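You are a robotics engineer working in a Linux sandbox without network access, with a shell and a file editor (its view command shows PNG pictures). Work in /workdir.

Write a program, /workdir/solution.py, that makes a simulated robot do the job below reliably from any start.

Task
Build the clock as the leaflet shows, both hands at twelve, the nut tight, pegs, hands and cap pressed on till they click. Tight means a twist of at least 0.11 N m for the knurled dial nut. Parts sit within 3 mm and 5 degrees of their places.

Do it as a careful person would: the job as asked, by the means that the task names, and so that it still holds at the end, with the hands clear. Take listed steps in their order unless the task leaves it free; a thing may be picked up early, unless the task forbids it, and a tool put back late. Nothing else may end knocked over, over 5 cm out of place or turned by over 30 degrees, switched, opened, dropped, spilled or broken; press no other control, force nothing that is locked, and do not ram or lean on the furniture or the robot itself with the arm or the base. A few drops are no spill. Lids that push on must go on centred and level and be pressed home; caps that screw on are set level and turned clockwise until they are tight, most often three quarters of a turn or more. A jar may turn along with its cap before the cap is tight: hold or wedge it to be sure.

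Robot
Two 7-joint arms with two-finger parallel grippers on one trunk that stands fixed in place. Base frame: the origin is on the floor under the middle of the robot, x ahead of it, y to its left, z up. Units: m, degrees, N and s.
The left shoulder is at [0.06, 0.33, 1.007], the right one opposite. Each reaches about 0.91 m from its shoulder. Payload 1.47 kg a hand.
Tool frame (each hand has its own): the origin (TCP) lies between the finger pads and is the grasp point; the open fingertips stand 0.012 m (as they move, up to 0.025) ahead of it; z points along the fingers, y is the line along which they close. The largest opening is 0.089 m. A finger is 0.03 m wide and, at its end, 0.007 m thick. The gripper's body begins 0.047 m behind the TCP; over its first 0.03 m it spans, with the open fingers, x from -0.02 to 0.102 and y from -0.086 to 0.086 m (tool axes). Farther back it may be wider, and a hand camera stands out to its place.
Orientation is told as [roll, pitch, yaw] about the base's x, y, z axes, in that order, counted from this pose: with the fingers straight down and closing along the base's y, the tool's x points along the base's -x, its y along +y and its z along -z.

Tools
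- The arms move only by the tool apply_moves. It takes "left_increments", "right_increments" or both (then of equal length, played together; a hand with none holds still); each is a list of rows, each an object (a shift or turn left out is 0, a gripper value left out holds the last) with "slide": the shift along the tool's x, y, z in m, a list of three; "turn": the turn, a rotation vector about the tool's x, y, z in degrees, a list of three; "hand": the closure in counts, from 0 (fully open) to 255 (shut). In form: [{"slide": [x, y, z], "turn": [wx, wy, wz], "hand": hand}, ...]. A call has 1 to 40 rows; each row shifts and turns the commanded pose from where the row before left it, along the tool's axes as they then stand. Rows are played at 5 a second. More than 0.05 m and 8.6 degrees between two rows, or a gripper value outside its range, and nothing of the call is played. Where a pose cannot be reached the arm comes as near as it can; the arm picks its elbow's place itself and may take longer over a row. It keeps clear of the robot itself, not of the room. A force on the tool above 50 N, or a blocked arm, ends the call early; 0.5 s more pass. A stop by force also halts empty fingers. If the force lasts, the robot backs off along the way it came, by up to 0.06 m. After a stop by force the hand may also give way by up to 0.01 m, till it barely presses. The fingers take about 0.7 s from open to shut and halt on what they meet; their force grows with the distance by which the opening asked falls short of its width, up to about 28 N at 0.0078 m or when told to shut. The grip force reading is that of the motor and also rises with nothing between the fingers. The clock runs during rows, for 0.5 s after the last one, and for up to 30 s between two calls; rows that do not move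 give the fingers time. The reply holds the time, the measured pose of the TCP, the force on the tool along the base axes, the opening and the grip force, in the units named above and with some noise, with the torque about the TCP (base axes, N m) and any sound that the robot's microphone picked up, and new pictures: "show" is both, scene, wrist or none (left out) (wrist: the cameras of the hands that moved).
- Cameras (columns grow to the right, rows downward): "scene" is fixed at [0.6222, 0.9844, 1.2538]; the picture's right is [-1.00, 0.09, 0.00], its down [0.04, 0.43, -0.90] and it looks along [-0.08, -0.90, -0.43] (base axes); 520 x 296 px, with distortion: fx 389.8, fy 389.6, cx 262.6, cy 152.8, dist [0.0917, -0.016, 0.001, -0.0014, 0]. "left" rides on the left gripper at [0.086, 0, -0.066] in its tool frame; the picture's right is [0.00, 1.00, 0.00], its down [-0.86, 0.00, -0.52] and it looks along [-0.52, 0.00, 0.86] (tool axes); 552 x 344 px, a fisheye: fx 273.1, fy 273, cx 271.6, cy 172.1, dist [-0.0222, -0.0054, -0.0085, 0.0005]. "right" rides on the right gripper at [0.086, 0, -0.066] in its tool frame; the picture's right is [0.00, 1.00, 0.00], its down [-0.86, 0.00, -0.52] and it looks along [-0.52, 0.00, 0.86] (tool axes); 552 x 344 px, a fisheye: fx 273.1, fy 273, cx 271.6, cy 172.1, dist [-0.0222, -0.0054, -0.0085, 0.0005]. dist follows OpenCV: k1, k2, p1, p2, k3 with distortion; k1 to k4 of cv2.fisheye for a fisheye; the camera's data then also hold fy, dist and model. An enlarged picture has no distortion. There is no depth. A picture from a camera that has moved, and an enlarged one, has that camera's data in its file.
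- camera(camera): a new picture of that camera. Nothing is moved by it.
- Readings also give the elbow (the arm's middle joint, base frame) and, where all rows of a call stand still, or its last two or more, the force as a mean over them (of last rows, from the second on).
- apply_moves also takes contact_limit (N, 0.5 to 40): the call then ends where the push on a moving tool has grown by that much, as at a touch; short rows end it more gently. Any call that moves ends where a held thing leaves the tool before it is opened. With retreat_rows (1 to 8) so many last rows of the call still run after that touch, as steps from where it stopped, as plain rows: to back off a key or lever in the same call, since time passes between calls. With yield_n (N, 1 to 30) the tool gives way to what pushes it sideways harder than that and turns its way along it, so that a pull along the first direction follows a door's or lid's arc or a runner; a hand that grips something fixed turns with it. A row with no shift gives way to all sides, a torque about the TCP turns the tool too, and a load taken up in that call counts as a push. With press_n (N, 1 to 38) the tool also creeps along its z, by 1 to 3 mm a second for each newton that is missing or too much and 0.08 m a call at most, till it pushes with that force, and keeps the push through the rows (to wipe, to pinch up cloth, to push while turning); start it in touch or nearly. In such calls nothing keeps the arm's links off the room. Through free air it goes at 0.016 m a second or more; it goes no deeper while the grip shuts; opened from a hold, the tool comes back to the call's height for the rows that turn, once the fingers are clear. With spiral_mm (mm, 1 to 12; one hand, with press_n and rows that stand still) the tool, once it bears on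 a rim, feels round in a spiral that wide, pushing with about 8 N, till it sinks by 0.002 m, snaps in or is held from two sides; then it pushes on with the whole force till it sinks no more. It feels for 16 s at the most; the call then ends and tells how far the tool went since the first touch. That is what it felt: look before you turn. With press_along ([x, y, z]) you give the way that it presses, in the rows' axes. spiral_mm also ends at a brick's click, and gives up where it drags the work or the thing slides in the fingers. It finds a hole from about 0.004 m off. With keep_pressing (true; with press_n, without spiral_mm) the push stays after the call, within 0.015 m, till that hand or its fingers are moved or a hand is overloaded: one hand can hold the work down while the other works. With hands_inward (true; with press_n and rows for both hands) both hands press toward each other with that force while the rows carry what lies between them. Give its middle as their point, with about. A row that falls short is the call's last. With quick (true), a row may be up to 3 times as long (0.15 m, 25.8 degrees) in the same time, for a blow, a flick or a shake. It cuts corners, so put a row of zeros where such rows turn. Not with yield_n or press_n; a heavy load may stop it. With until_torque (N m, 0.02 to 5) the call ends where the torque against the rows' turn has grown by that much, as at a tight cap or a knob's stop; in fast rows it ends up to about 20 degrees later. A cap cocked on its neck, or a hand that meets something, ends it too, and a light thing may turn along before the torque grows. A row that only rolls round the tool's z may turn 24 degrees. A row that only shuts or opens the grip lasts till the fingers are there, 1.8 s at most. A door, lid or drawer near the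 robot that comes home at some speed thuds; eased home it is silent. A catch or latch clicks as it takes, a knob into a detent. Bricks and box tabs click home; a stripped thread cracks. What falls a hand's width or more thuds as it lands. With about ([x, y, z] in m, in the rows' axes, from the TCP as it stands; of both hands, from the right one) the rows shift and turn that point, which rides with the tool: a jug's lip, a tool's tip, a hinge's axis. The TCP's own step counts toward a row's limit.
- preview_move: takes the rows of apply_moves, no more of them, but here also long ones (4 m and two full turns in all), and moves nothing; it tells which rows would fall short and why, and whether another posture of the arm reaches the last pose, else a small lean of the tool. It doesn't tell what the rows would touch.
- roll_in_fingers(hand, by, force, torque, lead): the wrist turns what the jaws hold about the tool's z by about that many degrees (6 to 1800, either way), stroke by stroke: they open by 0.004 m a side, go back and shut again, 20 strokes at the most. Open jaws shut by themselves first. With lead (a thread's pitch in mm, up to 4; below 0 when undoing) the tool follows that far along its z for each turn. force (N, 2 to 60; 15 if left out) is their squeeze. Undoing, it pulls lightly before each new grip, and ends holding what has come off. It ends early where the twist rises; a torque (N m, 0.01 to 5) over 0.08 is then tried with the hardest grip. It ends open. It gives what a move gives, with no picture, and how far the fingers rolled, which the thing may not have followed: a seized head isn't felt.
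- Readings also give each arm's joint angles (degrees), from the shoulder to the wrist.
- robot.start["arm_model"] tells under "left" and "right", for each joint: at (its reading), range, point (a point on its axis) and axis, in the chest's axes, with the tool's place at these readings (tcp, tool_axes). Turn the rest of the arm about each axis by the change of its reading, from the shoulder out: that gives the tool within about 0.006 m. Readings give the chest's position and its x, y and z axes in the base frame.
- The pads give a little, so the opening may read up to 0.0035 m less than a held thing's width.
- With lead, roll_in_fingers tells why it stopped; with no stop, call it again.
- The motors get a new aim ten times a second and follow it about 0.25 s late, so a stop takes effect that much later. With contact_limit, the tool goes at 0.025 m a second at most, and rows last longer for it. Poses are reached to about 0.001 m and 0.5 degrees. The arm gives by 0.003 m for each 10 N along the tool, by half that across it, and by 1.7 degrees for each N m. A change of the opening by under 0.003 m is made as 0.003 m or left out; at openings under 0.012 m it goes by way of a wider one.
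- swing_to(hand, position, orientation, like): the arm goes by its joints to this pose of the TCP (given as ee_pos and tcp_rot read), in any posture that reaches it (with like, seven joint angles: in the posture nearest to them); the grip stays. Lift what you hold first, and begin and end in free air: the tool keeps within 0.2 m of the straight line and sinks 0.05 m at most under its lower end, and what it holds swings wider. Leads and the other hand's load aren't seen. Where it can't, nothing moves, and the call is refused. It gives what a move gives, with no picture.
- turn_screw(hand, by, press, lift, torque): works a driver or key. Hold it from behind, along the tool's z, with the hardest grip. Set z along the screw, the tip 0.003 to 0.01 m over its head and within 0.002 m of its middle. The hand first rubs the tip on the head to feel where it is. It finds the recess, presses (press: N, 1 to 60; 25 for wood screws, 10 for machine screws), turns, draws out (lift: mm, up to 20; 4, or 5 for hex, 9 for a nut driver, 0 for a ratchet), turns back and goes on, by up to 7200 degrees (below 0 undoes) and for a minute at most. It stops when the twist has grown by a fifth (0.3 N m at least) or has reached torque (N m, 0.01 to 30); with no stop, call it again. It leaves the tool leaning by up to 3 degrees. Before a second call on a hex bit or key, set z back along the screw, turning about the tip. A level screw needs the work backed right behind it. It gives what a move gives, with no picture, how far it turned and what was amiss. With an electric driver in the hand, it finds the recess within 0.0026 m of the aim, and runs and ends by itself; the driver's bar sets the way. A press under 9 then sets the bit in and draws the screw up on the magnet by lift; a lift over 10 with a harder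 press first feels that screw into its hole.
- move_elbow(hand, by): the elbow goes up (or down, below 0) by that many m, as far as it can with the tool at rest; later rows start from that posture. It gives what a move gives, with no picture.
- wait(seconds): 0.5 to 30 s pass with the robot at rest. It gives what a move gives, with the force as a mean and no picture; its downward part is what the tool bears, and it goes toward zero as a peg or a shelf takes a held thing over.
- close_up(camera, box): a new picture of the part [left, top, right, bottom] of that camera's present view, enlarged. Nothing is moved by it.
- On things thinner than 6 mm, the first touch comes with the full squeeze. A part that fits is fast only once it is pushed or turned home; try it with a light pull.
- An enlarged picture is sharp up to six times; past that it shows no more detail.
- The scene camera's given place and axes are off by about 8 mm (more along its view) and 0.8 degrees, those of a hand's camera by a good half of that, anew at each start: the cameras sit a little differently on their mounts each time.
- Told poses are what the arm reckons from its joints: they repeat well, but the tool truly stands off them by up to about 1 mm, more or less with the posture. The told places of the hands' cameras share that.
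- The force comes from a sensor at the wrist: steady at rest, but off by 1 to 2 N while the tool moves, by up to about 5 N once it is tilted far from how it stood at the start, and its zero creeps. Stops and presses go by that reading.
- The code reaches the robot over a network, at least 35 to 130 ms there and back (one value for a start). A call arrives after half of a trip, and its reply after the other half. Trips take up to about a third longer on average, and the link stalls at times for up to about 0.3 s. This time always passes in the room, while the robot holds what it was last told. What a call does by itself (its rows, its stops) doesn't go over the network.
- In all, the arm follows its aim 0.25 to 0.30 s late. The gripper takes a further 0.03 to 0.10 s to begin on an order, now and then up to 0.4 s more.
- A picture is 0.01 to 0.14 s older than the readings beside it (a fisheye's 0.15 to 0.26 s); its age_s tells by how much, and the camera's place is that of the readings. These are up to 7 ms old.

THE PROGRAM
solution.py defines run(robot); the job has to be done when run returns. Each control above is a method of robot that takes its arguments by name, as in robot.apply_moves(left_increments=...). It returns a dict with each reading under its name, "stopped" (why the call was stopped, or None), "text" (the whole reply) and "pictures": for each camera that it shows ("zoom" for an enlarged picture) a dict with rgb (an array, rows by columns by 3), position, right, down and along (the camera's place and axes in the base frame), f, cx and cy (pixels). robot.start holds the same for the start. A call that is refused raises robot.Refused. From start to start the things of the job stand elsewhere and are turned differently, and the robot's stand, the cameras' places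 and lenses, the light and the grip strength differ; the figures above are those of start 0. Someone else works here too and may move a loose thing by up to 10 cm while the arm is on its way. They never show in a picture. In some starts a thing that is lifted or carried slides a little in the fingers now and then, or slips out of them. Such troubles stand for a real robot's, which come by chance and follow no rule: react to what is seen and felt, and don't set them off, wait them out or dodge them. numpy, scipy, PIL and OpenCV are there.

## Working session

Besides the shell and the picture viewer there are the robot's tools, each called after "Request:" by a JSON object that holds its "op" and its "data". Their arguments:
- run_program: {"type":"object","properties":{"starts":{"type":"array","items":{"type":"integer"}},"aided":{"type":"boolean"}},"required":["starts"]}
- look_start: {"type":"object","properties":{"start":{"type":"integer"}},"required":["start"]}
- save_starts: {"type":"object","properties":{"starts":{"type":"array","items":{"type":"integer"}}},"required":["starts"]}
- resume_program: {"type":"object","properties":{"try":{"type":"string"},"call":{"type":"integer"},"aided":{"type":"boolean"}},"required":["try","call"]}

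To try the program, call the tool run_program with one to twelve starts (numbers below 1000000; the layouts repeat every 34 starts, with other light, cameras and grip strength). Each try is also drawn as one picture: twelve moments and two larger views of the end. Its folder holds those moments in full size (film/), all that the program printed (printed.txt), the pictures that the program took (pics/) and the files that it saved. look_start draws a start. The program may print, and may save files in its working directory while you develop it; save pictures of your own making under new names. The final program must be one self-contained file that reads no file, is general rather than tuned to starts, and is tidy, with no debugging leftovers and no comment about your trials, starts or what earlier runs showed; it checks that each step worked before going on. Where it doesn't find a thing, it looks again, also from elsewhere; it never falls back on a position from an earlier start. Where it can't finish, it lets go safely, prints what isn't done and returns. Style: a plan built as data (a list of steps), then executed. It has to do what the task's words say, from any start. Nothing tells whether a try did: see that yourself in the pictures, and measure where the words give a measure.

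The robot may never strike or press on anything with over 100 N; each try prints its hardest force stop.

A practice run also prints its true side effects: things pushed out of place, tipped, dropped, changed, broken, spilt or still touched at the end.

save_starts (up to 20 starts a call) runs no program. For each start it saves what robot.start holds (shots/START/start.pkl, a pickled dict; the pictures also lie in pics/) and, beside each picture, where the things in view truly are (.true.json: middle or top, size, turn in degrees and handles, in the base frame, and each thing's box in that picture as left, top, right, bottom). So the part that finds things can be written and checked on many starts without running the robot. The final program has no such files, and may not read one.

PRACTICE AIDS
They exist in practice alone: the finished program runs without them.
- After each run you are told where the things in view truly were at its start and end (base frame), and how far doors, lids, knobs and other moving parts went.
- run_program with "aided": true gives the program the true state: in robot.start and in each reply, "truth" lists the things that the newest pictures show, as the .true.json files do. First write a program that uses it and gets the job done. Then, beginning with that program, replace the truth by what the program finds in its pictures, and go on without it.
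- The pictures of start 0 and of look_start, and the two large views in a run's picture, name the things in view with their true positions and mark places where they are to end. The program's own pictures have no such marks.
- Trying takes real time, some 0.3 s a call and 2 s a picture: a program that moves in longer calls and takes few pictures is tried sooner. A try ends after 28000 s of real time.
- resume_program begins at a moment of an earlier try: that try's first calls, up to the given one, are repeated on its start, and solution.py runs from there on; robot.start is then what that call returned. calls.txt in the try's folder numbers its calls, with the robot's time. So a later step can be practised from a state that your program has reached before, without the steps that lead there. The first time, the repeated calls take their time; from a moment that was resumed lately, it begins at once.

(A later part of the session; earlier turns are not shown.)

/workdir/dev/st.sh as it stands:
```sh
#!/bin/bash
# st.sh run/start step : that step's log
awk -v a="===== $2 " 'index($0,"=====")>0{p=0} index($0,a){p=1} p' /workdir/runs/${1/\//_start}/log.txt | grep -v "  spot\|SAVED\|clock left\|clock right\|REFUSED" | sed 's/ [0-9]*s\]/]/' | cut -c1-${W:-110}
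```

```bash
cd /workdir && cat src/e_bench.py
```

```text
# ---------------------------------------------------------------- the work place

# Offsets at which to feel for a hole, the nearest first, in units of their spacing.
FEELERS = [np.zeros(3)] + [ring * level(60 * (k + 0.5) / ring) for ring in (1, 2) for k in range(6 * ring)]


class Bench:
    """What is known of the table and the clock, and the ways of handling things on them.

    Each arm keeps its own idea of the clock's pose, as the arms' errors differ; its origin is on the table.
    """

    def __init__(self, robot):
        self.left, self.right = self.arms = Arm(robot, "left"), Arm(robot, "right")
        self.left.clock = self.right.clock = Pose([0.68, 0.0, 0.74])
        self.mm, self.middle = MM, None
        self.face, self.pegs = CASE_TOP, {}
        self.landmark = None           # the part by which the shaft is told, and its height
        self.dial = None               # the dial's pose while it waits on its stand
        self.laid = {}                 # where a part was last put down or missed
        self.misses = []               # the tool's poses at grips that failed
        self.seen = {"left": [], "right": []}

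    def other(self, arm):
        return self.right if arm is self.left else self.left

    def on_table(self, arm, point, height=0.0):
        return np.r_[point[:2], arm.clock.p[2] + height * self.mm]

    def on_clock(self, arm, height):
        return arm.clock + height * self.mm * UP

    def hole(self, arm, hour):
        return arm.clock(self.mm * (RING_RADIUS * level(-30 * hour) + DIAL_TOP * UP))

    def tray(self, side):
        """The middle of the parts that were seen on one side."""
        return np.median(self.seen[side] or [self.middle + [-0.05, 0.3 if side == "left" else -0.3, 0]], axis=0)

    # -- getting about

    def travel(self, arm, goal, **options):
        """Up, across and down."""
        if apart(goal.p, arm.pose.p) > 0.02 or np.linalg.norm(arm.pose.turn_to(goal)) > 10:
            arm.swing(goal, arm.clock.p[2] + 0.095)
        return arm.move(goal, **{"rest": 3, "step": 0.025, **options})

    def park(self, arm):
        """Takes an arm out of the other's way; the dial waits over the place that it came from."""
        rest = Pose([0.46, np.copysign(0.48, arm.shoulder[1]), arm.shoulder[2]], lean(0, 25))
        if arm.grip and isinstance(arm.grip.part, Dial):
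            arm.move(arm.grip.tool(arm.grip.source) + 0.06 * UP, step=0.025)
        elif np.linalg.norm(arm.pose.p - rest.p) > 0.02:
            self.travel(arm, rest, rest=1)

    def use(self, arm):
        """Makes room for an arm."""
        self.park(self.other(arm))
        return arm

    def arm_for(self, point):
        beside = point[1] - self.right.clock.p[1]
        if abs(beside) > 0.09:
            return self.use(self.left if beside > 0 else self.right)
        return self.use(min(self.arms, key=lambda arm: apart(arm.shoulder, point)))

    def look_from(self, arm, point, distance, tilt=20.0, above=12.0, aside=0.0, turn=0.0):
        """Brings the camera over a point, leaning further where the reach asks for it."""
        for more in sorted(range(-30, 40, 3), key=abs):
            pose = arm.aim(point, distance, arm.bearing(point) + turn, tilt + more, above, aside)
            if arm.reaches(pose) and lowest(pose, hand_boxes(arm.opening)) > arm.clock.p[2] + 0.075:
                return self.travel(arm, pose)
        raise OutOfSight("a place cannot be looked at")

    # -- the clock

    def heading_by_hanger(self, view, ring, table):
        """The heading of twelve o'clock, where the red hanger is; None if that is not seen."""
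        scores = [hanger_shown(view, Pose([*ring[:2], table], spin(UP, ring[4] + 30 * hour)), ring[3] / RING_RADIUS)
                  for hour in range(12)]
        return ring[4] + 30 * np.argmax(scores) if max(scores) > 0.25 else None

    def calibrate_arm(self, arm):
        """Seeks the case, and learns from it the camera's mount, the table's height and the kit's size."""
        self.use(arm)
        for shift in [(0, 0), (0, -0.12), (0, 0.12), (-0.1, 0), (0.1, 0)]:
            spot = self.other(arm).clock.p + [*shift, 0.02]
            self.look_from(arm, spot, 0.33, 25, 5)
            view = arm.view(spot, 0.2)
            for ring in rings_among(dark_holes(Chart(view, Pose(spot), 0.22, 0.5 * MM), 2.7 * MM), 8):
                if self.heading_by_hanger(view, ring, ring[2] - CASE_TOP * MM) is None:
                    continue
                ring = calibrate(arm, ring)
                self.mm = 0.995 * ring[3] / RING_RADIUS
                table = ring[2] - CASE_TOP * self.mm + 1.2 * MM
                self.look_from(arm, ring[:3], 0.28)
                view = arm.view(ring[:3], 0.14)
                around = view.pixels(np.r_[ring[:2], table] + circle(88 * self.mm))
                grey = np.median([sample(view.rgb[..., c], around) for c in range(3)], axis=1)
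                arm.grey = arm.grey * grey / grey.mean()
                heading = self.heading_by_hanger(view, ring, table)
                if heading is not None:
                    arm.clock = Pose([*ring[:2], table], spin(UP, heading))
                    self.middle = arm.clock.p
                    log('calibrated', arm.side, pstr(arm.clock), self.mm)
                    return arm.jaws(0.03)
        raise Trouble("the case is not found")

    def see_clock(self, arm, view):
        """Finds the clock in a view by its holes and pegs; tells whether that worked."""
        face = self.on_clock(arm, self.face).p
        marks = [dark_holes(Chart(view, Pose(face), 0.22, 0.5 * MM), 2.75 * self.mm)]
        for colour in set(self.pegs.values()):
            heads = Chart(view, Pose(face + Peg.height / 2 * self.mm * UP), 0.22, 0.5 * MM)
            marks.append(blobs(heads, view.tint(colour), 4 * MM, 0.3, 0.01)[:16] - heads.plane.p + face)
        before = heading_of(arm.clock.R[:, 0])
        for ring in sorted(rings_among(np.vstack(marks), 7), key=lambda ring: apart(ring[:3], face)):
            heading = self.heading_by_hanger(view, ring, arm.clock.p[2])
            if heading is None and apart(ring[:3], face) < 0.01:
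                heading = before + wrap(ring[4] - before, 30)
            if heading is not None and abs(ring[3] / self.mm / RING_RADIUS - 1) < 0.03:
                shift = self.on_table(arm, ring) - arm.clock.p
                log('clock', arm.side, mm3(shift), round(wrap(heading), 2))
                for each in self.arms:
                    each.clock = Pose(each.clock.p + shift, spin(UP, heading))
                return True
        return False

    def sight_clock(self, arm):
        """Looks at the clock, and round about if it has been moved; returns the view."""
        self.use(arm)
        for shift in [(0, 0), (0, 0.08), (0, -0.08), (-0.08, 0), (0.06, 0)]:
            spot = self.on_clock(arm, self.face).p + [*shift, 0]
            self.look_from(arm, spot, 0.27)
            view = arm.view(spot, 0.16 if any(shift) else 0.125)
            show(view, [], 'clock')
            if self.see_clock(arm, view):
                return view
        raise Trouble("the clock is not found")

    def obstacles(self, arm):
        """Points on the clock as it stands and on the waiting dial, for the hand to keep clear of."""
        radius = DIAL_RADIUS if self.face == DIAL_TOP else 71.2
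        rings = [circle(r, self.face - 1, int(2 * r)) for r in np.arange(radius, 48, -6)]
        posts = [block((0, 83, 90), (-3, 3), range(6, 32, 5)), block((0,), (0,), range(32, 60, 4))]
        pegs = [RING_RADIUS * level(-30 * hour) + circle(Peg.radius, DIAL_TOP + height, 12)
                for hour in self.pegs for height in (4, Peg.height)]
        waiting = [self.dial(self.mm * circle(DIAL_RADIUS, Dial.thickness, 180))] if self.dial else []
        return np.vstack([arm.clock(self.mm * np.vstack(rings + posts + pegs)), *waiting])

    def find_shaft(self, arm):
        """The foot of the shaft, by a close look from where the arm is, or else by one at the whole clock."""
        part, height = self.landmark
        view = arm.view(self.on_clock(arm, 45).p, 0.025)
        pose, quality = part.fit([view], self.on_clock(arm, height), (2, 2, 0, 0, 0, 2))
        log('shaft', mm3(pose.p - self.on_clock(arm, height).p), round(quality, 2))
        show(view, [part.solid(pose)], 'shaft')
        if quality < 0.4:
            self.sight_clock(arm)
            return arm.clock.p
        return self.on_table(arm, pose.p)

    # -- finding parts

    def is_built_in(self, arm, point):
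        """Whether what is seen at a point is the hanger or something that is fitted already."""
        places = [arm.clock(np.array([97, 0, 0]) * self.mm), arm.clock.p]
        return any(apart(point, place) < 0.012 for place in places + [self.hole(arm, hour) for hour in self.pegs])

    def rests_at(self, arm, part, point):
        if self.face == DIAL_TOP and apart(point, arm.clock.p) < DIAL_RADIUS * self.mm:
            return (DIAL_TOP,)
        if apart(point, arm.clock.p) < 71.2 * self.mm:
            return CASE_TOP, POCKET_FLOOR
        return part.rests

    def is_on_pin(self, arm, pose):
        return is_level(pose) and abs(pose.p[2] - self.on_clock(arm, PIN_TOP).p[2]) < 3.5 * MM

    def overview(self, spot):
        arm = self.arm_for(spot)
        self.look_from(arm, self.on_table(arm, spot), 0.31, 16, 15)
        return arm, arm.view(self.on_table(arm, spot), 0.15)

    def spot(self, arm, view, part, middle):
        """The poses in an overview at which the part seems to lie, each after its doubts, the best first."""
        rests = {*part.rests, *self.rests_at(arm, part, arm.clock.p)}
        found = []
        for pose, quality in part.sightings([view], self.on_table(arm, middle), 0.14, rests, 1,
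                                            lambda pose, rest: rest in self.rests_at(arm, part, pose.p)):
            log('  spot', part.name, mm3(pose.p), round(quality, 2), round(part.likeness([view], pose), 1))
            plainness = part.likeness([view], pose) / part.plain
            if (quality > 0.45 or plainness > 0.8) and not self.is_built_in(arm, pose.p):
                faint = plainness < 0.65 or quality < 0.45
                failures = sum(apart(miss.p, pose.p) < 0.025 for miss in self.misses)
                found.append((faint + 0.5 * failures + 0.2 * (quality < 0.8) + 0.1 * (not is_upright(pose)), pose))
                if not faint and all(apart(pose.p, old) > 0.015 for old in self.seen[arm.side]):
                    self.seen[arm.side].append(pose.p)
        return sorted(found, key=lambda entry: entry[0])

    def candidates(self, part):
        """Places to look for a part: where it was left, its side of the table, then all the rest."""
        first = self.laid.pop(part.name, None)
        if first is not None:
            yield first
        spots = self.middle + block((-0.11, 0.07), np.arange(-0.54, 0.55, 0.18), (0,))
        near = self.tray(part.side) if first is None else first
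        spots = spots[np.argsort(apart(spots, near))]
        for middles in ([near, *spots[:4]], spots[4:], spots[:8] + [-0.05, 0.08, 0]):
            doubtful = []
            for middle in middles:
                try:
                    arm, view = self.overview(middle)
                except OutOfSight:
                    continue
                show(view, [], 'over')
                for doubts, pose in self.spot(arm, view, part, middle)[:3]:
                    if doubts < 1:
                        yield pose.p
                    elif all(apart(pose.p, other) > 0.01 for other in doubtful):
                        doubtful.append(pose.p)
            yield from doubtful[:5]

    def inspect(self, arm, part, spot):
        """Looks at a place from three sides; returns the part's pose there and the things round it, or None."""
        rests, views = self.rests_at(arm, part, spot), []
        middle = self.on_table(arm, spot, rests[0] + 6)
        for tilt, aside in ((38, 30), (38, -30), (16, 0)):
            self.look_from(arm, middle, 0.22, tilt, 15, aside)
            views.append(arm.view(middle, 0.045 + part.extent))
        for pose, quality in part.sightings(views, self.on_table(arm, spot), 0.025, rests, 4)[:1]:
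            if quality < 0.6 and part.convinces(views, pose):
                leaning = part.fit_leaning(views, pose)
                pose, quality = leaning if leaning[1] > 0.7 else (pose, quality)
            log('inspect', part.name, pstr(pose), 'tilt %.0f' % angle_between(pose.R[:, 2], UP), round(quality, 2), round(part.likeness(views, pose), 1))
            show(views[-1], [part.solid(pose)], 'inspect')
            off_floor = np.abs((pose.p[2] - arm.clock.p[2]) / self.mm - rests).min()
            afloat = isinstance(part, Washer) and is_level(pose) and off_floor > 2.5
            if quality > 0.5 and part.convinces(views, pose) and not (afloat or self.is_built_in(arm, pose.p)):
                things = [self.obstacles(arm), pose(part.spared * self.mm)]
                if rests == part.rests:
                    things.append(surroundings(views, part, pose, arm.clock.p[2]))
                return pose, np.vstack(things)
        return None

    def find(self, part):
        for spot in self.candidates(part):
            arm = self.arm_for(spot)
            with suppress(OutOfSight):
                found = self.inspect(arm, part, spot)
                if found:
                    return (arm, *found)
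        raise Trouble(f"no {part.name} is found")

    def find_dial(self):
        """Notes where the dial waits; returns the arm that looks at it."""
        part = Dial(self.mm)
        for shift in [(0.04, 0.32), (0.04, 0.42), (0.04, 0.22), (-0.06, 0.32), (0.12, 0.32), (0, 0.1)]:
            spot = self.middle + [*shift, 0]
            for _ in range(3):
                arm, view = self.overview(spot)
                show(view, [], 'dial')
                poses = part.guesses(view, self.on_table(arm, spot, part.rests[0]), 0.2)
                if not poses:
                    break
                if apart(poses[0].p, spot) < 0.03:
                    self.dial = part.fit_holes(view, poses[0])
                    log('dial', pstr(self.dial), (self.dial.p[2] - arm.clock.p[2]) / self.mm)
                    return arm
                spot = poses[0].p
        raise Trouble("the dial is not found")

    def beyond_dial(self, points):
        """How far outside the waiting dial's rim some points lie."""
        return apart(points, self.dial.p) - DIAL_RADIUS * self.mm if self.dial else np.inf

    # -- handling parts

    def check_hold(self, arm):
        if not arm.holds():
            raise Trouble(f"the {arm.grip.part.name} is not in the fingers")

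    def pick(self, arm, grip, lift=0.018):
        part, pose = grip.part, grip.source
        self.laid[part.name] = pose.p
        self.travel(arm, grip.tool(pose) + 0.035 * UP, opening=grip.opening)
        view = arm.view(pose.p, part.extent)
        closer, quality = part.fit_at_rest([view], pose)
        log('close', mm3(closer.p - pose.p), round(quality, 2), 'w %.1f' % (grip.width * 1000), 'cost %.2f' % grip.cost, pstr(grip.held))
        show(view, [part.solid(closer)], 'close')
        if quality < 0.3 or apart(closer.p, pose.p) > 3.5 * MM:
            raise Trouble(f"the {part.name} has moved")
        tool = grip.tool(closer if quality > 0.55 and arm.stretch(grip.tool(closer)) < 0.637 else pose)
        self.misses.append(tool)
        arm.settle(tool + 0.018 * UP, 0.4 * MM, 3)
        idle, squashed = arm.force, 0.915 if self.is_on_pin(arm, pose) else 0.87
        if arm.lower(tool, 3, 3 * MM) > (3.5 if isinstance(part, Washer) else 2.0) * MM:
            raise Trouble(f"something is in the way of the {part.name}")
        arm.jaws(squashed * grip.width if part.soft else 0, rest=1 + 3 * part.soft)
        log('picked', mm3(arm.pose.p - tool.p), 'w %.1f' % (arm.opening * 1000), arm.force, arm.squeeze)
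        grip.held.p += arm.pose.local(tool.p) * [1, 0, 1]
        if not grip.ready:
            grip.width = min(grip.width, max(arm.opening, part.height * self.mm))
        arm.grip = grip
        self.check_hold(arm)
        arm.shift(4 * MM * UP, step=2 * MM, rest=3)
        log('weight', np.round(idle - arm.force, 1))
        if idle[2] - arm.force[2] > 2.0:
            arm.shift(-3 * MM * UP, step=MM)
            self.release(arm)
            raise Trouble(f"the fingers hold more than the {part.name}")
        arm.shift((lift - 4 * MM) * UP, step=5 * MM, rest=0)
        self.check_hold(arm)
        self.misses.pop()

    def look_in_hand(self, arm, part, spread):
        """Corrects the held part's pose in the fingers by a picture."""
        self.check_hold(arm)
        held = arm.grip.held
        view = arm.hand_view(held.p, part.extent)
        seen, quality = part.fit([view], held, spread)
        log('in hand', mm3(seen.p - held.p), np.round(held.turn_to(seen), 1), round(quality, 2))
        show(view, [part.solid(seen)], 'hand')
        if quality > 0.5:
            arm.grip.held = seen
        return quality

    def free_room(self, arm):
        """A chart of the place where this arm's parts have lain, and the distance to the nearest thing in it."""
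        tray = self.tray(arm.side)
        middle = self.on_table(arm, [min(tray[0] + 0.04, 0.72), tray[1]], TRAY_FLOOR)
        self.look_from(self.use(arm), middle, 0.3, 16, 15)
        view = arm.view(middle, 0.19)
        chart = Chart(view, Pose(middle + 4 * MM * UP), 0.19, MM)
        taken = binary_opening(chart.drawn(view.colourful()) > 0.5, np.ones((2, 2)))
        taken |= (apart(chart.grid, arm.clock.p) < 0.115) | (self.beyond_dial(chart.grid) < 0.015)
        return chart, distance_transform_edt(~taken & view.unhidden(chart.grid)) * chart.pitch

    def lay_down(self, arm, chart, room, tip=0.0):
        """Puts what the arm holds on the roomiest place, tipped by so many degrees."""
        grip, part, options = arm.grip, arm.grip.part, []
        tool = grip.tool(grip.source)
        tilt = np.degrees(np.arctan2(tool.R[2, 0], -tool.R[2, 2])) + tip
        shifts = MM * block(range(-50, 91, 5), range(-140, 141, 5), (0,))
        shifts = shifts[apart(chart.plane.p + shifts, arm.shoulder) < 0.7]
        places = self.on_table(arm, chart.plane.p, TRAY_FLOOR) + shifts
        for turn in range(-90, 91, 10):
            pose = Pose(R=lean(arm.bearing(chart.plane.p) + turn, tilt) @ grip.held.R)
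            pose = pose + -np.vstack(part.solid(pose))[:, 2].min() * UP
            lying = isinstance(part, Peg) and is_lying(pose)
            grips = [grip] + (stem_grips(part, pose)[:1] if lying else [])
            prints = np.vstack([footprint(each, pose) for each in grips])
            gaps = sample(room, chart.cells(places[:, None] + prints)).min(axis=1)
            askew = angle_between(pose.R[:, 1], arm.clock.R[:, 1]) / 10 if part.keyed else abs(turn) / 90
            askew += lying * (angle_between(pose.R[:, 2], level(arm.bearing(chart.plane.p))) / 80) ** 4
            worths = np.minimum(gaps / MM, 10) - 25 * np.linalg.norm(shifts, axis=1) - askew
            options += [(worths[best], pose + places[best]) for best in np.argsort(-worths)[:200:4]]
        blocked = []
        for _, pose in sorted(options, key=lambda option: -option[0]):
            if (arm.reaches(grip.tool(pose) + [0.008, 0, -0.008])
                    and all(apart(pose.p, place) > 0.02 for place in blocked)):
                self.travel(arm, grip.tool(pose) + 0.03 * UP, rest=1)
                self.check_hold(arm)
                depth = min(0.009, lowest(grip.tool(pose), BODY_BOXES) - places[0, 2] - 0.011)
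                height = arm.lower(grip.tool(pose) + -depth * UP, step=2.5 * MM) - max(depth, 0.0)
                log('laid', mm3(pose.p), 'worth %.1f' % _, mm3(arm.pose.p - grip.tool(pose).p))
                if height < 3 * MM or len(blocked) > 2:
                    self.laid[part.name] = pose.p
                    return self.release(arm)
                blocked.append(pose.p)
                arm.rise(0.04)
        raise Trouble(f"there is no free place for the {part.name}")

    def release(self, arm, room=7 * MM):
        arm.grip = None
        arm.jaws(min(arm.opening + room, WIDEST))
        arm.rise(0.045)

    def choose(self, arm, grips, things, least):
        """The best of the grips; those that have failed once count less, and after that not at all."""
        for grip in grips:
            tool = grip.tool(grip.source)
            grip.cost += sum(apart(miss.p, tool.p) < 6 * MM and np.linalg.norm(miss.turn_to(tool)) < 8
                             for miss in self.misses) ** 4
        return best_grip(arm, [grip for grip in grips if grip.cost < 16], things, least)

    def relocate(self, arm, part, pose, things):
        """Carries a part to a free place; one that lies on a wrong face is tipped there, or turned between the hands."""
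        grips, angle = lambda: loose_grips(part, pose, arm.bearing(pose.p)), part.tipping(pose)
        turning = self.choose(arm, blade_grips(part, pose), things, 0)
        tipping = angle and self.choose(arm, [grip for grip in grips() if grip.tips], things, 0)
        grip = turning or tipping or self.choose(arm, grips(), things, -3 * MM)
        if grip is None:
            self.misses.append(pose)
            raise Trouble(f"the {part.name} cannot be gripped")
        log('relocate', 'tips' if tipping else '', 'gap %.1f' % (1000 * clearance(grip, things)))
        room = self.free_room(self.other(arm) if turning else arm)
        self.pick(self.use(arm), grip)
        self.lay_down(self.hand_over(arm, 10) if turning else arm, *room, angle if tipping else 0)

    def take(self, part, ready_grips):
        """Picks a part up by one of the grips that ready_grips(arm, pose) lists; returns the arm."""
        for arm in self.arms:
            if arm.grip and arm.grip.ready:
                return self.use(arm)
            if arm.grip:
                self.lay_down(arm, *self.free_room(arm))
        for _ in range(5):
            arm, pose, things = self.find(part)
            grip = self.choose(arm, ready_grips(arm, pose), things, 0.9 * MM)
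            if grip:
                grip.ready = True
                self.pick(arm, grip)
                return arm
            self.relocate(arm, part, pose, things)
        raise Trouble(f"the {part.name} does not come to lie so that it can be taken")

    def hand_over(self, giver, tilt):
        """The other arm takes, from its top and leaning so much, what the giver holds by its stem or blade."""
        taker, part = self.other(giver), giver.grip.part
        sign, width = np.sign(taker.shoulder[1]), part.width * self.mm
        ahead = round(giver.grip.held.R[2, 2])         # 1 if its top faces along the fingers, 0 if across
        offer = spin([0, 1, 0], 75 * ahead - 30) @ lean(90 * sign, 45 + 45 * ahead + tilt / 2)

        def taking(pose):
            axes = Pose(pose.p, axes_about(pose.R[:, 2], np.cross(pose.R[:, 2], -offer[:, 1])))
            return Grip(part, pose, axes @ pinch(2 * MM * UP, 0, tilt, width), width, 11 * MM)

        over_tray = self.on_table(giver, self.tray(giver.side), 100 + 90 * ahead)
        for place in np.linspace([0.6, *over_tray[1:]], [0.56, 0.0, over_tray[2]], 12):
            tool = Pose(place - offer @ giver.grip.held.p, offer)
            grip = taking(tool @ giver.grip.held)
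            if giver.reaches(tool) and taker.stretch(grip.tool(grip.source)) < 0.515:
                break
        self.travel(giver, tool + -0.05 * offer[:, 2])
        if self.look_in_hand(giver, part, (2, 2, 1, 3, 3, 2) if ahead else (0.3, 2, 2, 3, 2, 0)) < 0.3:
            giver.grip.ready = False
            raise Trouble(f"the {part.name} sits badly in the fingers")
        grip = taking(tool @ giver.grip.held + (taker.clock.p - giver.clock.p))
        axis = grip.source.R[:, 2]
        self.travel(taker, grip.tool(grip.source) + (0.05 * axis + [0, 0.05 * sign, 0]), opening=grip.opening, rest=1)
        giver.move(tool, step=0.02)
        pose = giver.pose @ giver.grip.held + (taker.clock.p - giver.clock.p)
        taker.move(taking(pose).tool(pose) + 0.018 * axis, step=0.015, rest=3)
        view = taker.view(pose.p, max(0.025, part.extent))
        seen, quality = part.fit([view], pose, (2, 2, 0.5, 1, 1, 0))
        log('meet', mm3(pose.p), mm3(pose.local(seen.p)), round(quality, 2), 'tilt', tilt, giver.joints, taker.joints)
        show(view, [part.solid(seen)], 'meet')
        grip = taking(seen if quality > 0.5 else pose)
        taker.move(grip.tool(grip.source), step=4 * MM, contact_limit=4)
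        self.check_hold(giver)
        taker.jaws(0)
        log('taken', mm3(taker.pose.p - grip.tool(grip.source).p), 'w %.1f' % (taker.opening * 1000), taker.force)
        grip.held.p += taker.pose.local(grip.tool(grip.source).p) * [1, 0, 1]
        taker.grip, grip.ready, grip.source = grip, giver.grip.ready, Pose()
        self.check_hold(taker)
        giver.jaws(giver.grip.width + 9 * MM)
        giver.grip, away = None, -0.02 * offer[:, 0] * (1 - ahead)
        giver.move(giver.pose + away, giver.pose + (away - 0.08 * offer[:, 2]), step=0.015)
        return self.use(taker)

    def feel_in(self, arm, goal, start, through, spacing):
        """Lowers a held part from start toward the goal, trying round about until it gets under through."""
        for offset in FEELERS:
            target = goal + spacing * offset
            arm.settle(target + start * UP, 0.3 * MM, 4)
            height = arm.lower(target)
            if height > through and apart(arm.pose.p, target.p) > 0.6 * MM:
                height = arm.lower(Pose([*arm.pose.p[:2], goal.p[2]], goal.R), 3.5)
            log('feel', mm3(spacing * offset), mm3(arm.pose.p - target.p), 'through %.1f' % (through * 1000))
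            if height < through:
                return height
            self.check_hold(arm)
            start = height + 2 * MM
        arm.grip.ready = False
        raise Trouble(f"the {arm.grip.part.name} does not go into place")

    def push_home(self, arm, top, opening, travel):
        """Presses on a part with the fingertips until it clicks; top is where its top's middle is when home."""
        for tilt in range(10, 60, 3):
            goal = pinch(top, arm.bearing(top), tilt, opening, back=0.5 * MM)
            if arm.reaches(goal + -0.025 * UP):
                break
        self.travel(arm, goal + (travel + 0.02) * UP, opening=opening)
        arm.settle(goal + (travel + 2 * MM) * UP, 0.4 * MM, 3)
        height = arm.lower(goal + -3 * MM * UP) - 3 * MM
        log('fingertips', 'tilt', tilt, 'height %.1f' % (height * 1000))
        height -= arm.press(38, height + 3 * MM, goal.local(top))
        arm.rise(0.04)
        return height

    def recover(self):
        """After a trouble: notes what the hands no longer hold, and lifts them clear."""
        for arm in self.arms:
            arm.pause()
            if arm.grip and not arm.holds():
                self.laid[arm.grip.part.name], arm.grip = arm.pose.p, None
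            if not arm.grip and arm.squeeze > 5:
                arm.jaws(min(arm.opening + 7 * MM, WIDEST))
        if apart(self.left.pose.p, self.right.pose.p) < 0.15:
            for arm in self.arms:
                arm.shift(-0.06 * arm.pose.R[:, 2], step=0.015)
        for arm in self.arms:
            arm.rise(max(0.0, arm.clock.p[2] + 0.095 - lowest(arm.pose, finger_boxes(arm.opening))))
```

```bash
cd /workdir && dev/st.sh 060/138 4 | tail -60; dev/st.sh 060/136 3 | tail -50
```

```text
[111] ===== 4 put the rubber washer on the shaft cpu 8
[123] inspect rubber washer ([468.9, 449.4, 752.3], [-1.5, -0.8, -0.8]) tilt 2 0.67 18.5
[126] close [-0.3, -0.7, 0.0] 1.0 w 26.3 cost 0.45 ([-14.9, 0.0, 22.6], [-148.9, 37.6, -70.7])
[129] picked [0.1, 0.4, -0.5] w 23.2 [0.3 0.8 0.1] 1.3
[130] weight [-0.6 -0.2  0. ]
[134] rubber held 18.5
[137] TROUBLE DROPPED
[145] shaft [-0.4, -0.3, 0.0] 0.76
[151] feel [0.0, 0.0, 0.0] [0.5, 0.1, 30.3] through 9.9
[154] feel [0.7, 0.4, 0.0] [0.1, -0.1, 30.2] through 9.9
[159] feel [0.0, 0.8, 0.0] [0.2, 0.4, 30.1] through 9.9
[164] feel [-0.7, 0.4, 0.0] [0.4, -0.1, 30.2] through 9.9
[167] feel [-0.7, -0.4, 0.0] [-0.2, -0.6, 30.2] through 9.9
[172] feel [0.0, -0.8, 0.0] [-0.3, -0.5, 30.4] through 9.9
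[176] feel [0.7, -0.4, 0.0] [0.0, 0.1, 30.3] through 9.9
[181] feel [1.5, 0.4, 0.0] [0.4, 0.2, 29.0] through 9.9
[186] feel [1.1, 1.1, 0.0] [0.3, 0.4, 29.4] through 9.9
[190] feel [0.4, 1.5, 0.0] [0.2, 0.3, 30.1] through 9.9
[195] feel [-0.4, 1.5, 0.0] [0.2, -0.5, 30.1] through 9.9
[198] feel [-1.1, 1.1, 0.0] [-0.3, 0.0, 30.1] through 9.9
[200] feel [-1.5, 0.4, 0.0] [-0.2, -0.2, 29.9] through 9.9
[205] feel [-1.5, -0.4, 0.0] [0.3, -0.2, 29.7] through 9.9
[210] feel [-1.1, -1.1, 0.0] [0.4, 0.1, 30.6] through 9.9
[216] feel [-0.4, -1.5, 0.0] [0.1, -0.6, 30.3] through 9.9
[219] feel [0.4, -1.5, 0.0] [0.2, 0.3, 30.3] through 9.9
[225] feel [1.1, -1.1, 0.0] [0.4, 0.2, 28.1] through 9.9
[231] feel [1.5, -0.4, 0.0] [1.1, 0.1, 27.7] through 9.9
[231] TROUBLE the rubber washer does not go into place
[240] sits ([0.0, 0.0, 0.0], [0.0, 0.0, 0.0]) 0.0 0.2
[246] laid [501.6, 383.6, 751.7] worth 9.0 [0.4, 0.5, -0.9]
[259] inspect rubber washer ([482.6, 408.8, 749.1], [-0.6, 0.1, -0.3]) tilt 1 0.98 24.5
[262] close [-0.1, 0.2, 0.0] 1.0 w 26.3 cost 0.45 ([-14.9, 0.0, 22.6], [-143.6, 44.4, -69.9])
[267] picked [0.4, -0.1, 1.5] w 23.2 [-0.4  0.2  1.5] 0.8
[268] weight [0.1 0.1 0.1]
[280] shaft [-1.1, 0.4, 0.0] 0.58
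[286] feel [0.0, 0.0, 0.0] [0.4, -0.9, 0.8] through 9.9
[293] sits ([-0.8, 0.8, 0.1], [-0.0, -0.0, 0.1]) 1.0 34.0
[299] ram 0 [-0.4, 0.2, -0.8]
[305] sits ([-0.8, 0.8, 0.1], [-0.0, -0.0, 0.0]) 1.0 33.8
[54] ===== 3 put the movement in the case cpu 4
[59] twelve [0.02 0.04 0.   0.03 0.   0.   0.   0.2  0.39 1.92 0.63 0.16]
[62] twelve [0.   0.   0.04 0.01 0.   0.   0.26 0.54 1.82 0.65 0.17 0.  ]
[62] dial ([683.4, 358.7, 783.8], [-0.1, 0.1, 0.6]) 38.52774200836445
[80] inspect movement ([542.5, 281.5, 748.8], [0.2, -0.6, 0.6]) tilt 1 0.67 41.2
[83] close [0.2, 0.4, 0.0] 0.62 w 53.1 cost 0.02 ([-11.9, 0.0, 32.4], [-174.7, -0.1, -42.6])
[87] picked [-0.4, 0.1, 0.6] w 53.3 [ 0.3 -0.4  0.2] 28.3
[88] weight [0.  0.  0.6]
[94] in hand [0.3, -0.1, 0.4] [-0.1  2.4 -0. ] 0.5
[103] feel [0.0, 0.0, 0.0] [0.2, -0.1, 8.9] through 4.5
[107] feel [1.0, 0.6, 0.0] [0.5, -0.3, 8.7] through 4.5
[112] feel [0.0, 1.2, 0.0] [0.2, -0.2, 8.5] through 4.5
[115] feel [-1.0, 0.6, 0.0] [0.0, -0.2, 8.4] through 4.5
[121] feel [-1.0, -0.6, 0.0] [1.0, 0.0, 8.1] through 4.5
[125] feel [0.0, -1.2, 0.0] [0.0, 0.0, 8.0] through 4.5
[129] feel [1.0, -0.6, 0.0] [0.2, 0.1, 7.3] through 4.5
[134] feel [2.3, 0.6, 0.0] [0.4, -0.2, 7.3] through 4.5
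[139] feel [1.7, 1.7, 0.0] [-0.5, 0.4, 6.5] through 4.5
[141] feel [0.6, 2.3, 0.0] [0.4, -0.3, 6.3] through 4.5
[146] feel [-0.6, 2.3, 0.0] [-0.1, -0.2, 6.2] through 4.5
[150] feel [-1.7, 1.7, 0.0] [0.2, -0.3, 5.9] through 4.5
[153] feel [-2.3, 0.6, 0.0] [0.1, -0.1, 5.9] through 4.5
[155] feel [-2.3, -0.6, 0.0] [0.4, 0.3, 5.7] through 4.5
[160] feel [-1.7, -1.7, 0.0] [0.0, 0.4, 5.5] through 4.5
[162] feel [-0.6, -2.3, 0.0] [0.0, -0.2, 5.8] through 4.5
[166] feel [0.6, -2.3, 0.0] [0.3, -0.5, 5.4] through 4.5
[170] feel [1.7, -1.7, 0.0] [-0.3, -0.4, 5.0] through 4.5
[175] feel [2.3, -0.6, 0.0] [0.3, -0.1, 5.2] through 4.5
[175] TROUBLE the movement does not go into place
[184] sits ([0.0, 0.4, 0.1], [-0.0, -0.0, 3.5]) 0.01 0.2
[190] laid [567.6, 161.9, 751.3] worth 6.7 [0.1, -0.1, -4.4]
[204] inspect movement ([568.1, 162.2, 742.9], [0.1, -0.0, 4.5]) tilt 0 0.72 44.8
[207] close [0.4, -0.2, 0.0] 0.57 w 53.1 cost 0.02 ([-11.9, 0.0, 32.4], [-174.6, -0.0, -43.5])
[212] picked [-0.1, -0.3, 0.4] w 53.3 [ 0.2 -0.2  2.3] 28.3
[213] weight [-0.1 -0.1  0.5]
[219] in hand [0.7, 0.0, 0.1] [-0.1 -1.  -0.2] 0.67
[226] feel [0.0, 0.0, 0.0] [0.0, 0.0, 1.1] through 4.5
[233] sits ([-0.3, 0.0, 1.2], [-0.0, 0.0, -0.1]) 0.83 47.0
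```

```bash
cd /workdir && for s in 136 137 138 139 140 141 142 143 144 145; do echo "== $s"; dev/st.sh 060/$s 4 | grep -v "=====\|weight\|rubber held" | awk '/feel/{n++; if(n==1||n==19)print; if(n==19)n=0; next} {n=0; print}' | cut -c1-100 | grep -v "shaft\|ram "; done | head -150
```

```text
== 136
[259] inspect rubber washer ([536.1, 367.0, 751.4], [-0.9, -0.6, -0.2]) tilt 1 0.64 16.1
[262] close [0.3, 0.2, 0.0] 1.0 w 24.1 cost 0.15 ([-14.9, 0.0, 22.7], [151.8, 25.6, 73.4])
[265] picked [0.3, -0.2, -0.4] w 21.5 [ 0.1 -0.1  0.1] 1.5
[273] TROUBLE DROPPED
[286] feel [0.0, 0.0, 0.0] [0.1, -0.2, 27.9] through 9.0
[364] feel [1.5, -0.4, 0.0] [0.7, -0.1, 26.2] through 9.0
[364] TROUBLE the rubber washer does not go into place
[373] sits ([0.0, 0.0, 0.0], [0.0, 0.0, 0.0]) 0.0 0.3
[379] laid [562.6, 276.9, 751.2] worth 9.5 [0.7, 0.2, -0.5]
[406] inspect rubber washer ([535.8, 322.0, 749.6], [-0.1, -0.2, 0.5]) tilt 0 1.0 21.2
[409] close [0.1, 0.5, 0.0] 1.0 w 24.1 cost 0.40 ([-15.3, 0.0, 22.7], [-167.7, 2.2, -64.0])
[414] picked [0.6, 0.6, 1.2] w 21.1 [ 0.2 -0.4  1.2] 1.0
[424] feel [0.0, 0.0, 0.0] [0.0, 0.1, -1.2] through 9.0
[431] sits ([-0.1, 0.3, -0.8], [-0.0, -0.0, -0.3]) 0.22 38.7
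[441] sits ([-1.0, 0.1, 0.1], [-0.0, -0.0, -0.0]) 1.0 26.3
== 137
[123] inspect rubber washer ([477.4, 321.8, 753.7], [0.1, -0.8, 0.2]) tilt 1 0.76 15.0
[126] close [0.1, -0.1, 0.0] 1.0 w 24.1 cost 0.45 ([-13.2, 0.0, 23.2], [-139.9, 59.5, -56.8])
[130] picked [0.0, 0.0, 0.2] w 24.0 [-0.1 -0.2  0.8] 5.6
[138] TROUBLE DROPPED
[150] feel [0.0, 0.0, 0.0] [-0.1, 0.6, 28.5] through 9.0
[233] feel [1.5, -0.4, 0.0] [-0.3, -0.1, 29.1] through 9.0
[233] TROUBLE the rubber washer does not go into place
[242] sits ([0.0, 0.0, 0.0], [0.0, 0.0, 0.0]) 0.0 0.0
[248] laid [496.1, 269.6, 748.3] worth 9.0 [-0.4, 0.6, 0.5]
[262] inspect rubber washer ([472.9, 297.0, 746.9], [0.1, -0.4, 0.4]) tilt 0 1.0 25.4
[266] close [0.5, -0.1, 0.0] 1.0 w 24.1 cost 0.60 ([-14.9, 0.0, 22.7], [127.6, 66.3, 61.7])
[271] picked [0.1, -0.2, 2.3] w 23.2 [ 0.3 -0.4  2.9] 5.2
[272] TROUBLE stopped in row 5 (left hand): the held thing left the tool; the commanded pose is now 
[281] sits ([0.0, 0.0, 0.0], [0.0, 0.0, 0.0]) 0.0 0.1
[290] feel [0.0, 0.0, 0.0] [0.2, 0.7, 0.2] through 9.0
[297] sits ([0.0, 0.0, 0.0], [0.0, 0.0, 0.0]) 0.0 0.1
[297] TROUBLE the part does not sit in its place
[304] sits ([0.0, 0.0, 0.0], [0.0, 0.0, 0.0]) 0.0 0.1
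[315] inspect rubber washer ([472.5, 297.6, 746.6], [0.1, -0.2, 0.5]) tilt 0 1.0 26.1
[319] close [0.4, -0.5, 0.0] 1.0 w 24.1 cost 0.65 ([-14.6, 0.0, 22.7], [132.6, 48.2, 76.1])
[323] picked [0.0, -0.4, 2.6] w 23.2 [ 0.1 -1.2  2.9] 5.0
[324] TROUBLE stopped in row 5 (left hand): the held thing left the tool; the commanded pose is now 
[333] sits ([0.0, 0.0, 0.0], [0.0, 0.0, 0.0]) 0.0 0.2
[340] feel [0.0, 0.0, 0.0] [0.0, 0.3, 1.1] through 9.0
[347] sits ([0.0, 0.0, 0.0], [0.0, 0.0, 0.0]) 0.0 0.1
[347] TROUBLE the part does not sit in its place
[354] sits ([0.0, 0.0, 0.0], [0.0, 0.0, 0.0]) 0.0 0.1
[365] inspect rubber washer ([473.3, 297.5, 746.8], [-0.0, -0.3, 0.0]) tilt 0 1.0 25.9
[368] close [0.2, -0.2, 0.0] 1.0 w 24.1 cost 0.75 ([-14.9, 0.0, 22.7], [114.4, 80.6, 55.4])
[372] picked [-0.1, 0.0, 2.1] w 23.6 [-0.4 -1.   0.3] 8.9
[390] feel [0.0, 0.0, 0.0] [-0.2, 0.4, 0.3] through 9.0
[397] sits ([-0.2, 0.0, 0.2], [-0.0, -0.0, 0.2]) 1.0 33.5
[410] sits ([-0.2, -0.2, 0.2], [0.0, -0.0, 0.4]) 1.0 29.8
== 138
[123] inspect rubber washer ([468.9, 449.4, 752.3], [-1.5, -0.8, -0.8]) tilt 2 0.67 18.5
[126] close [-0.3, -0.7, 0.0] 1.0 w 26.3 cost 0.45 ([-14.9, 0.0, 22.6], [-148.9, 37.6, -70.7])
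[129] picked [0.1, 0.4, -0.5] w 23.2 [0.3 0.8 0.1] 1.3
[137] TROUBLE DROPPED
[151] feel [0.0, 0.0, 0.0] [0.5, 0.1, 30.3] through 9.9
[231] feel [1.5, -0.4, 0.0] [1.1, 0.1, 27.7] through 9.9
[231] TROUBLE the rubber washer does not go into place
[240] sits ([0.0, 0.0, 0.0], [0.0, 0.0, 0.0]) 0.0 0.2
[246] laid [501.6, 383.6, 751.7] worth 9.0 [0.4, 0.5, -0.9]
[259] inspect rubber washer ([482.6, 408.8, 749.1], [-0.6, 0.1, -0.3]) tilt 1 0.98 24.5
[262] close [-0.1, 0.2, 0.0] 1.0 w 26.3 cost 0.45 ([-14.9, 0.0, 22.6], [-143.6, 44.4, -69.9])
[267] picked [0.4, -0.1, 1.5] w 23.2 [-0.4  0.2  1.5] 0.8
[286] feel [0.0, 0.0, 0.0] [0.4, -0.9, 0.8] through 9.9
[293] sits ([-0.8, 0.8, 0.1], [-0.0, -0.0, 0.1]) 1.0 34.0
[305] sits ([-0.8, 0.8, 0.1], [-0.0, -0.0, 0.0]) 1.0 33.8
== 139
[138] inspect rubber washer ([652.9, 247.4, 762.5], [1.1, -1.4, 1.3]) tilt 2 0.81 14.5
[141] close [0.1, 0.4, 0.0] 1.0 w 24.3 cost 0.00 ([-13.2, 0.0, 23.2], [-162.4, 12.4, -65.1])
[146] picked [-0.5, 0.8, -1.0] w 22.4 [ 0.  -0.4  0.1] 1.2
[154] TROUBLE DROPPED
[166] feel [0.0, 0.0, 0.0] [0.0, -0.2, 30.0] through 9.1
[241] feel [1.5, -0.4, 0.0] [-0.3, -0.1, 31.0] through 9.1
[241] TROUBLE the rubber washer does not go into place
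[250] sits ([0.0, 0.0, 0.0], [0.0, 0.0, 0.0]) 0.0 0.3
[256] laid [680.4, 146.5, 755.9] worth 9.5 [-0.2, 0.7, 2.1]
[283] inspect rubber washer ([640.4, 200.2, 754.8], [0.1, 0.6, 0.7]) tilt 1 1.0 22.7
[286] close [0.0, -0.3, 0.0] 1.0 w 24.3 cost 0.00 ([-14.9, 0.0, 22.7], [-155.3, 18.1, -76.7])
[289] picked [-0.4, 0.4, 1.9] w 21.1 [0.2 0.6 1.3] 0.6
[298] feel [0.0, 0.0, 0.0] [-0.1, 0.5, -1.1] through 9.1
[305] sits ([0.4, 0.0, 0.4], [-0.0, 0.0, -0.4]) 1.0 21.0
[318] sits ([0.5, 0.0, 0.4], [0.0, 0.0, 0.2]) 1.0 20.5
== 140
[121] inspect rubber washer ([632.3, 255.5, 762.7], [-0.9, 0.4, -0.4]) tilt 1 0.91 18.3
[124] close [0.3, -0.1, 0.0] 1.0 w 25.5 cost 0.00 ([-13.2, 0.0, 23.2], [-164.1, 10.6, -68.6])
[127] picked [-0.1, -0.4, 0.1] w 23.1 [ 0.  -0.5 -0.6] 0.9
[135] TROUBLE DROPPED
[149] feel [0.0, 0.0, 0.0] [0.5, 0.5, 31.0] through 9.5
[220] feel [1.5, -0.4, 0.0] [0.6, -0.6, 28.7] through 9.5
[220] TROUBLE the rubber washer does not go into place
[229] sits ([0.0, 0.0, 0.0], [0.0, 0.0, 0.0]) 0.0 0.4
[235] laid [645.9, 195.4, 755.6] worth 9.2 [0.5, 0.3, 1.0]
[262] inspect rubber washer ([615.6, 211.8, 754.1], [-0.2, 0.5, 0.8]) tilt 0 1.0 30.3
[265] close [0.1, 0.0, 0.0] 1.0 w 25.5 cost 0.00 ([-14.9, 0.0, 22.6], [-155.8, 17.6, -76.8])
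[270] picked [0.9, 2.1, 1.9] w 21.6 [-0.3  0.8  3.3] 0.0
[282] feel [0.0, 0.0, 0.0] [0.5, 0.1, 0.5] through 9.5
[289] sits ([0.0, 0.0, 0.0], [0.0, 0.0, 0.0]) 0.0 0.4
[289] TROUBLE the part does not sit in its place
[296] sits ([0.0, 0.0, 0.0], [0.0, 0.0, 0.0]) 0.0 0.3
[307] inspect rubber washer ([605.2, 214.1, 754.1], [-0.0, 0.8, -0.2]) tilt 1 0.97 30.6
[310] close [-0.3, 0.1, 0.0] 1.0 w 25.5 cost 0.55 ([-15.3, 0.0, 22.7], [166.5, 4.6, 65.2])
[313] picked [-0.3, -1.5, 2.1] w 22.4 [ 0.  -1.2  1.5] 1.1
[326] feel [0.0, 0.0, 0.0] [-0.2, -0.1, -0.8] through 9.5
[333] sits ([0.1, 0.2, 13.6], [0.0, 0.0, 0.5]) 0.2 31.6
[347] sits ([-0.7, 0.5, 0.3], [-0.0, -0.0, 0.2]) 1.0 26.2
== 141
[121] inspect rubber washer ([568.3, 273.1, 757.4], [0.4, -1.0, 0.3]) tilt 1 0.84 15.0
[124] close [0.1, 0.1, 0.0] 1.0 w 25.3 cost 0.00 ([-13.2, 0.0, 23.2], [-163.9, 9.3, -66.3])
[129] picked [-0.8, 0.6, -0.1] w 23.6 [-0.9 -0.3 -0.3] 0.3
[137] TROUBLE DROPPED
[148] feel [0.0, 0.0, 0.0] [-0.2, 0.1, 28.0] through 9.5
[215] feel [1.5, -0.4, 0.0] [-0.2, 0.1, 29.1] through 9.5
[215] TROUBLE the rubber washer does not go into place
[224] sits ([0.0, 0.0, 0.0], [0.0, 0.0, 0.0]) 0.0 0.4
[230] laid [583.0, 226.6, 750.9] worth 9.1 [0.0, -0.3, 0.2]
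[257] inspect rubber washer ([545.2, 221.7, 749.5], [0.3, 0.3, -0.5]) tilt 0 1.0 23.1
[260] close [-0.2, 0.2, 0.0] 1.0 w 25.3 cost 0.00 ([-14.9, 0.0, 22.6], [-155.9, 16.4, -76.6])
[265] picked [0.1, 0.6, 1.1] w 22.4 [-1.   0.1  1.9] 1.3
[277] feel [0.0, 0.0, 0.0] [-1.7, 0.4, 0.3] through 9.5
[284] sits ([-0.8, 0.1, 0.1], [-0.0, -0.0, -0.1]) 1.0 22.6
[297] sits ([-0.6, -0.1, 0.3], [0.0, -0.0, 0.4]) 1.0 15.7
== 142
[120] inspect rubber washer ([609.4, 297.7, 749.5], [-0.7, 0.6, 0.7]) tilt 1 0.92 20.7
[123] close [-0.1, -0.5, 0.0] 1.0 w 26.4 cost 0.00 ([-13.2, 0.0, 23.2], [-165.0, 6.3, -69.3])
[127] picked [-0.3, 0.2, -0.3] w 24.4 [-0.2 -0.4 -0.2] 0.9
[135] TROUBLE DROPPED
[146] feel [0.0, 0.0, 0.0] [0.3, -0.2, 32.8] through 9.9
[235] feel [1.5, -0.4, 0.0] [0.6, -1.1, 30.3] through 9.9
[235] TROUBLE the rubber washer does not go into place
[244] sits ([0.0, 0.0, 0.0], [0.0, 0.0, 0.0]) 0.0 0.1
[250] laid [625.1, 251.6, 742.1] worth 9.2 [0.5, 0.0, 1.8]
[264] inspect rubber washer ([616.3, 277.8, 740.8], [-0.5, 0.5, 0.5]) tilt 1 0.96 29.9
[267] close [-0.8, 0.3, 0.0] 1.0 w 26.4 cost 0.45 ([-14.9, 0.0, 22.6], [-131.0, 62.8, -64.3])
[270] picked [0.4, -0.2, 2.0] w 23.5 [-0.1 -1.1  1.5] 2.0
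[282] feel [0.0, 0.0, 0.0] [1.0, 0.1, 0.7] through 9.9
[289] sits ([-0.1, 0.7, 0.3], [-0.0, -0.0, -0.2]) 1.0 33.8
[301] sits ([-0.8, 0.1, 0.2], [0.0, -0.0, 0.1]) 1.0 31.2
== 143
[121] inspect rubber washer ([563.8, 337.3, 744.1], [0.1, -0.6, 0.5]) tilt 1 0.93 19.4
[124] close [-0.1, 0.0, 0.0] 1.0 w 23.7 cost 0.00 ([-13.2, 0.0, 23.3], [166.6, 0.6, 68.0])
[127] picked [-0.3, 0.1, 0.5] w 22.0 [-0.2 -0.6  0.3] 0.8
[135] TROUBLE DROPPED
[149] feel [0.0, 0.0, 0.0] [0.0, -0.1, 28.1] through 8.9
[228] feel [1.5, -0.4, 0.0] [-0.6, -0.8, 28.4] through 8.9
[228] TROUBLE the rubber washer does not go into place
[237] sits ([0.0, 0.0, 0.0], [0.0, 0.0, 0.0]) 0.0 0.4
[243] laid [576.4, 290.7, 736.6] worth 9.1 [-0.7, 0.1, 0.8]
[257] inspect rubber washer ([582.2, 311.1, 735.9], [-0.7, 0.0, -0.4]) tilt 1 1.0 30.4
[260] close [-0.4, -0.3, 0.0] 1.0 w 23.7 cost 0.30 ([-14.9, 0.0, 22.7], [-145.3, 41.6, -70.6])
[265] picked [0.1, -1.2, 1.6] w 19.4 [ 0.3 -0.3  0.5] 0.5
```

```bash
cd /workdir && cat dev/x19.py
```

```text
def run(robot):
    job = restore(robot); B, first = job if job else (Bench(REC), 0)
    global TRIES
    TRIES = DEV_TRIES
    class Taking:
        def __init__(s, step): s.step, s.bench, s.give_up = step, B, step.give_up
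        def attempt(s, again):
            arm = s.step.take(); part = s.step.part
            if part.soft:
                arm.rise(0.02); arm.shift(0.03 * arm.pose.R[:, 1], rest=3); v = arm.hand_view(arm.grip.held.p, 0.025); show(v, [], 'hand')
                lk = part.likeness([v], arm.grip.held); log('rubber held %.1f' % lk)
                if lk < 3: B.release(arm); B.laid[part.name] = arm.pose.p; raise Trouble('rubber missed')
    try:
        for i, (name, kind, *details) in list(enumerate(PLAN))[first:LAST]:
            if i in SKIP: continue
            log('=====', i, name, 'cpu %.0f' % time.process_time())
            if i > first: save((B, i), str(i))
            rng = np.random.default_rng(int(abs(B.right.clock.p[1]) * 1e4) + i + SEED)
            for n in range(DROPS.get(i, 0)):
                step = kind(B, *details)
                if not carry_out(REC, Taking(step)): print('FAILED take', i, n); break
                arm = step.arm
                arm.shift(rng.uniform(0.01, 0.06) * UP, step=0.02, rest=0)
                way = level(heading_of(B.tray(arm.side) - arm.pose.p) + rng.uniform(-120, 120))
                rows = arm.rows([arm.pose + (rng.uniform(0.02, 0.04) * way + 0.02 * UP)], 0.01, 8)
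                rows[-2]['hand'] = arm.counts(arm.opening + 0.012); succeeds(REC, arm.play, rows); arm.jaws(0)
                log('TROUBLE DROPPED'); B.recover(); save((B, i), '%dd%d' % (i, n))
            else:
                if not carry_out(REC, kind(B, *details)): print('FAILED', i, name)
        for arm in B.arms: succeeds(REC, B.park, arm)
    except Exception:
        log(traceback.format_exc()); print('CRASH', traceback.format_exc()[-300:])
```

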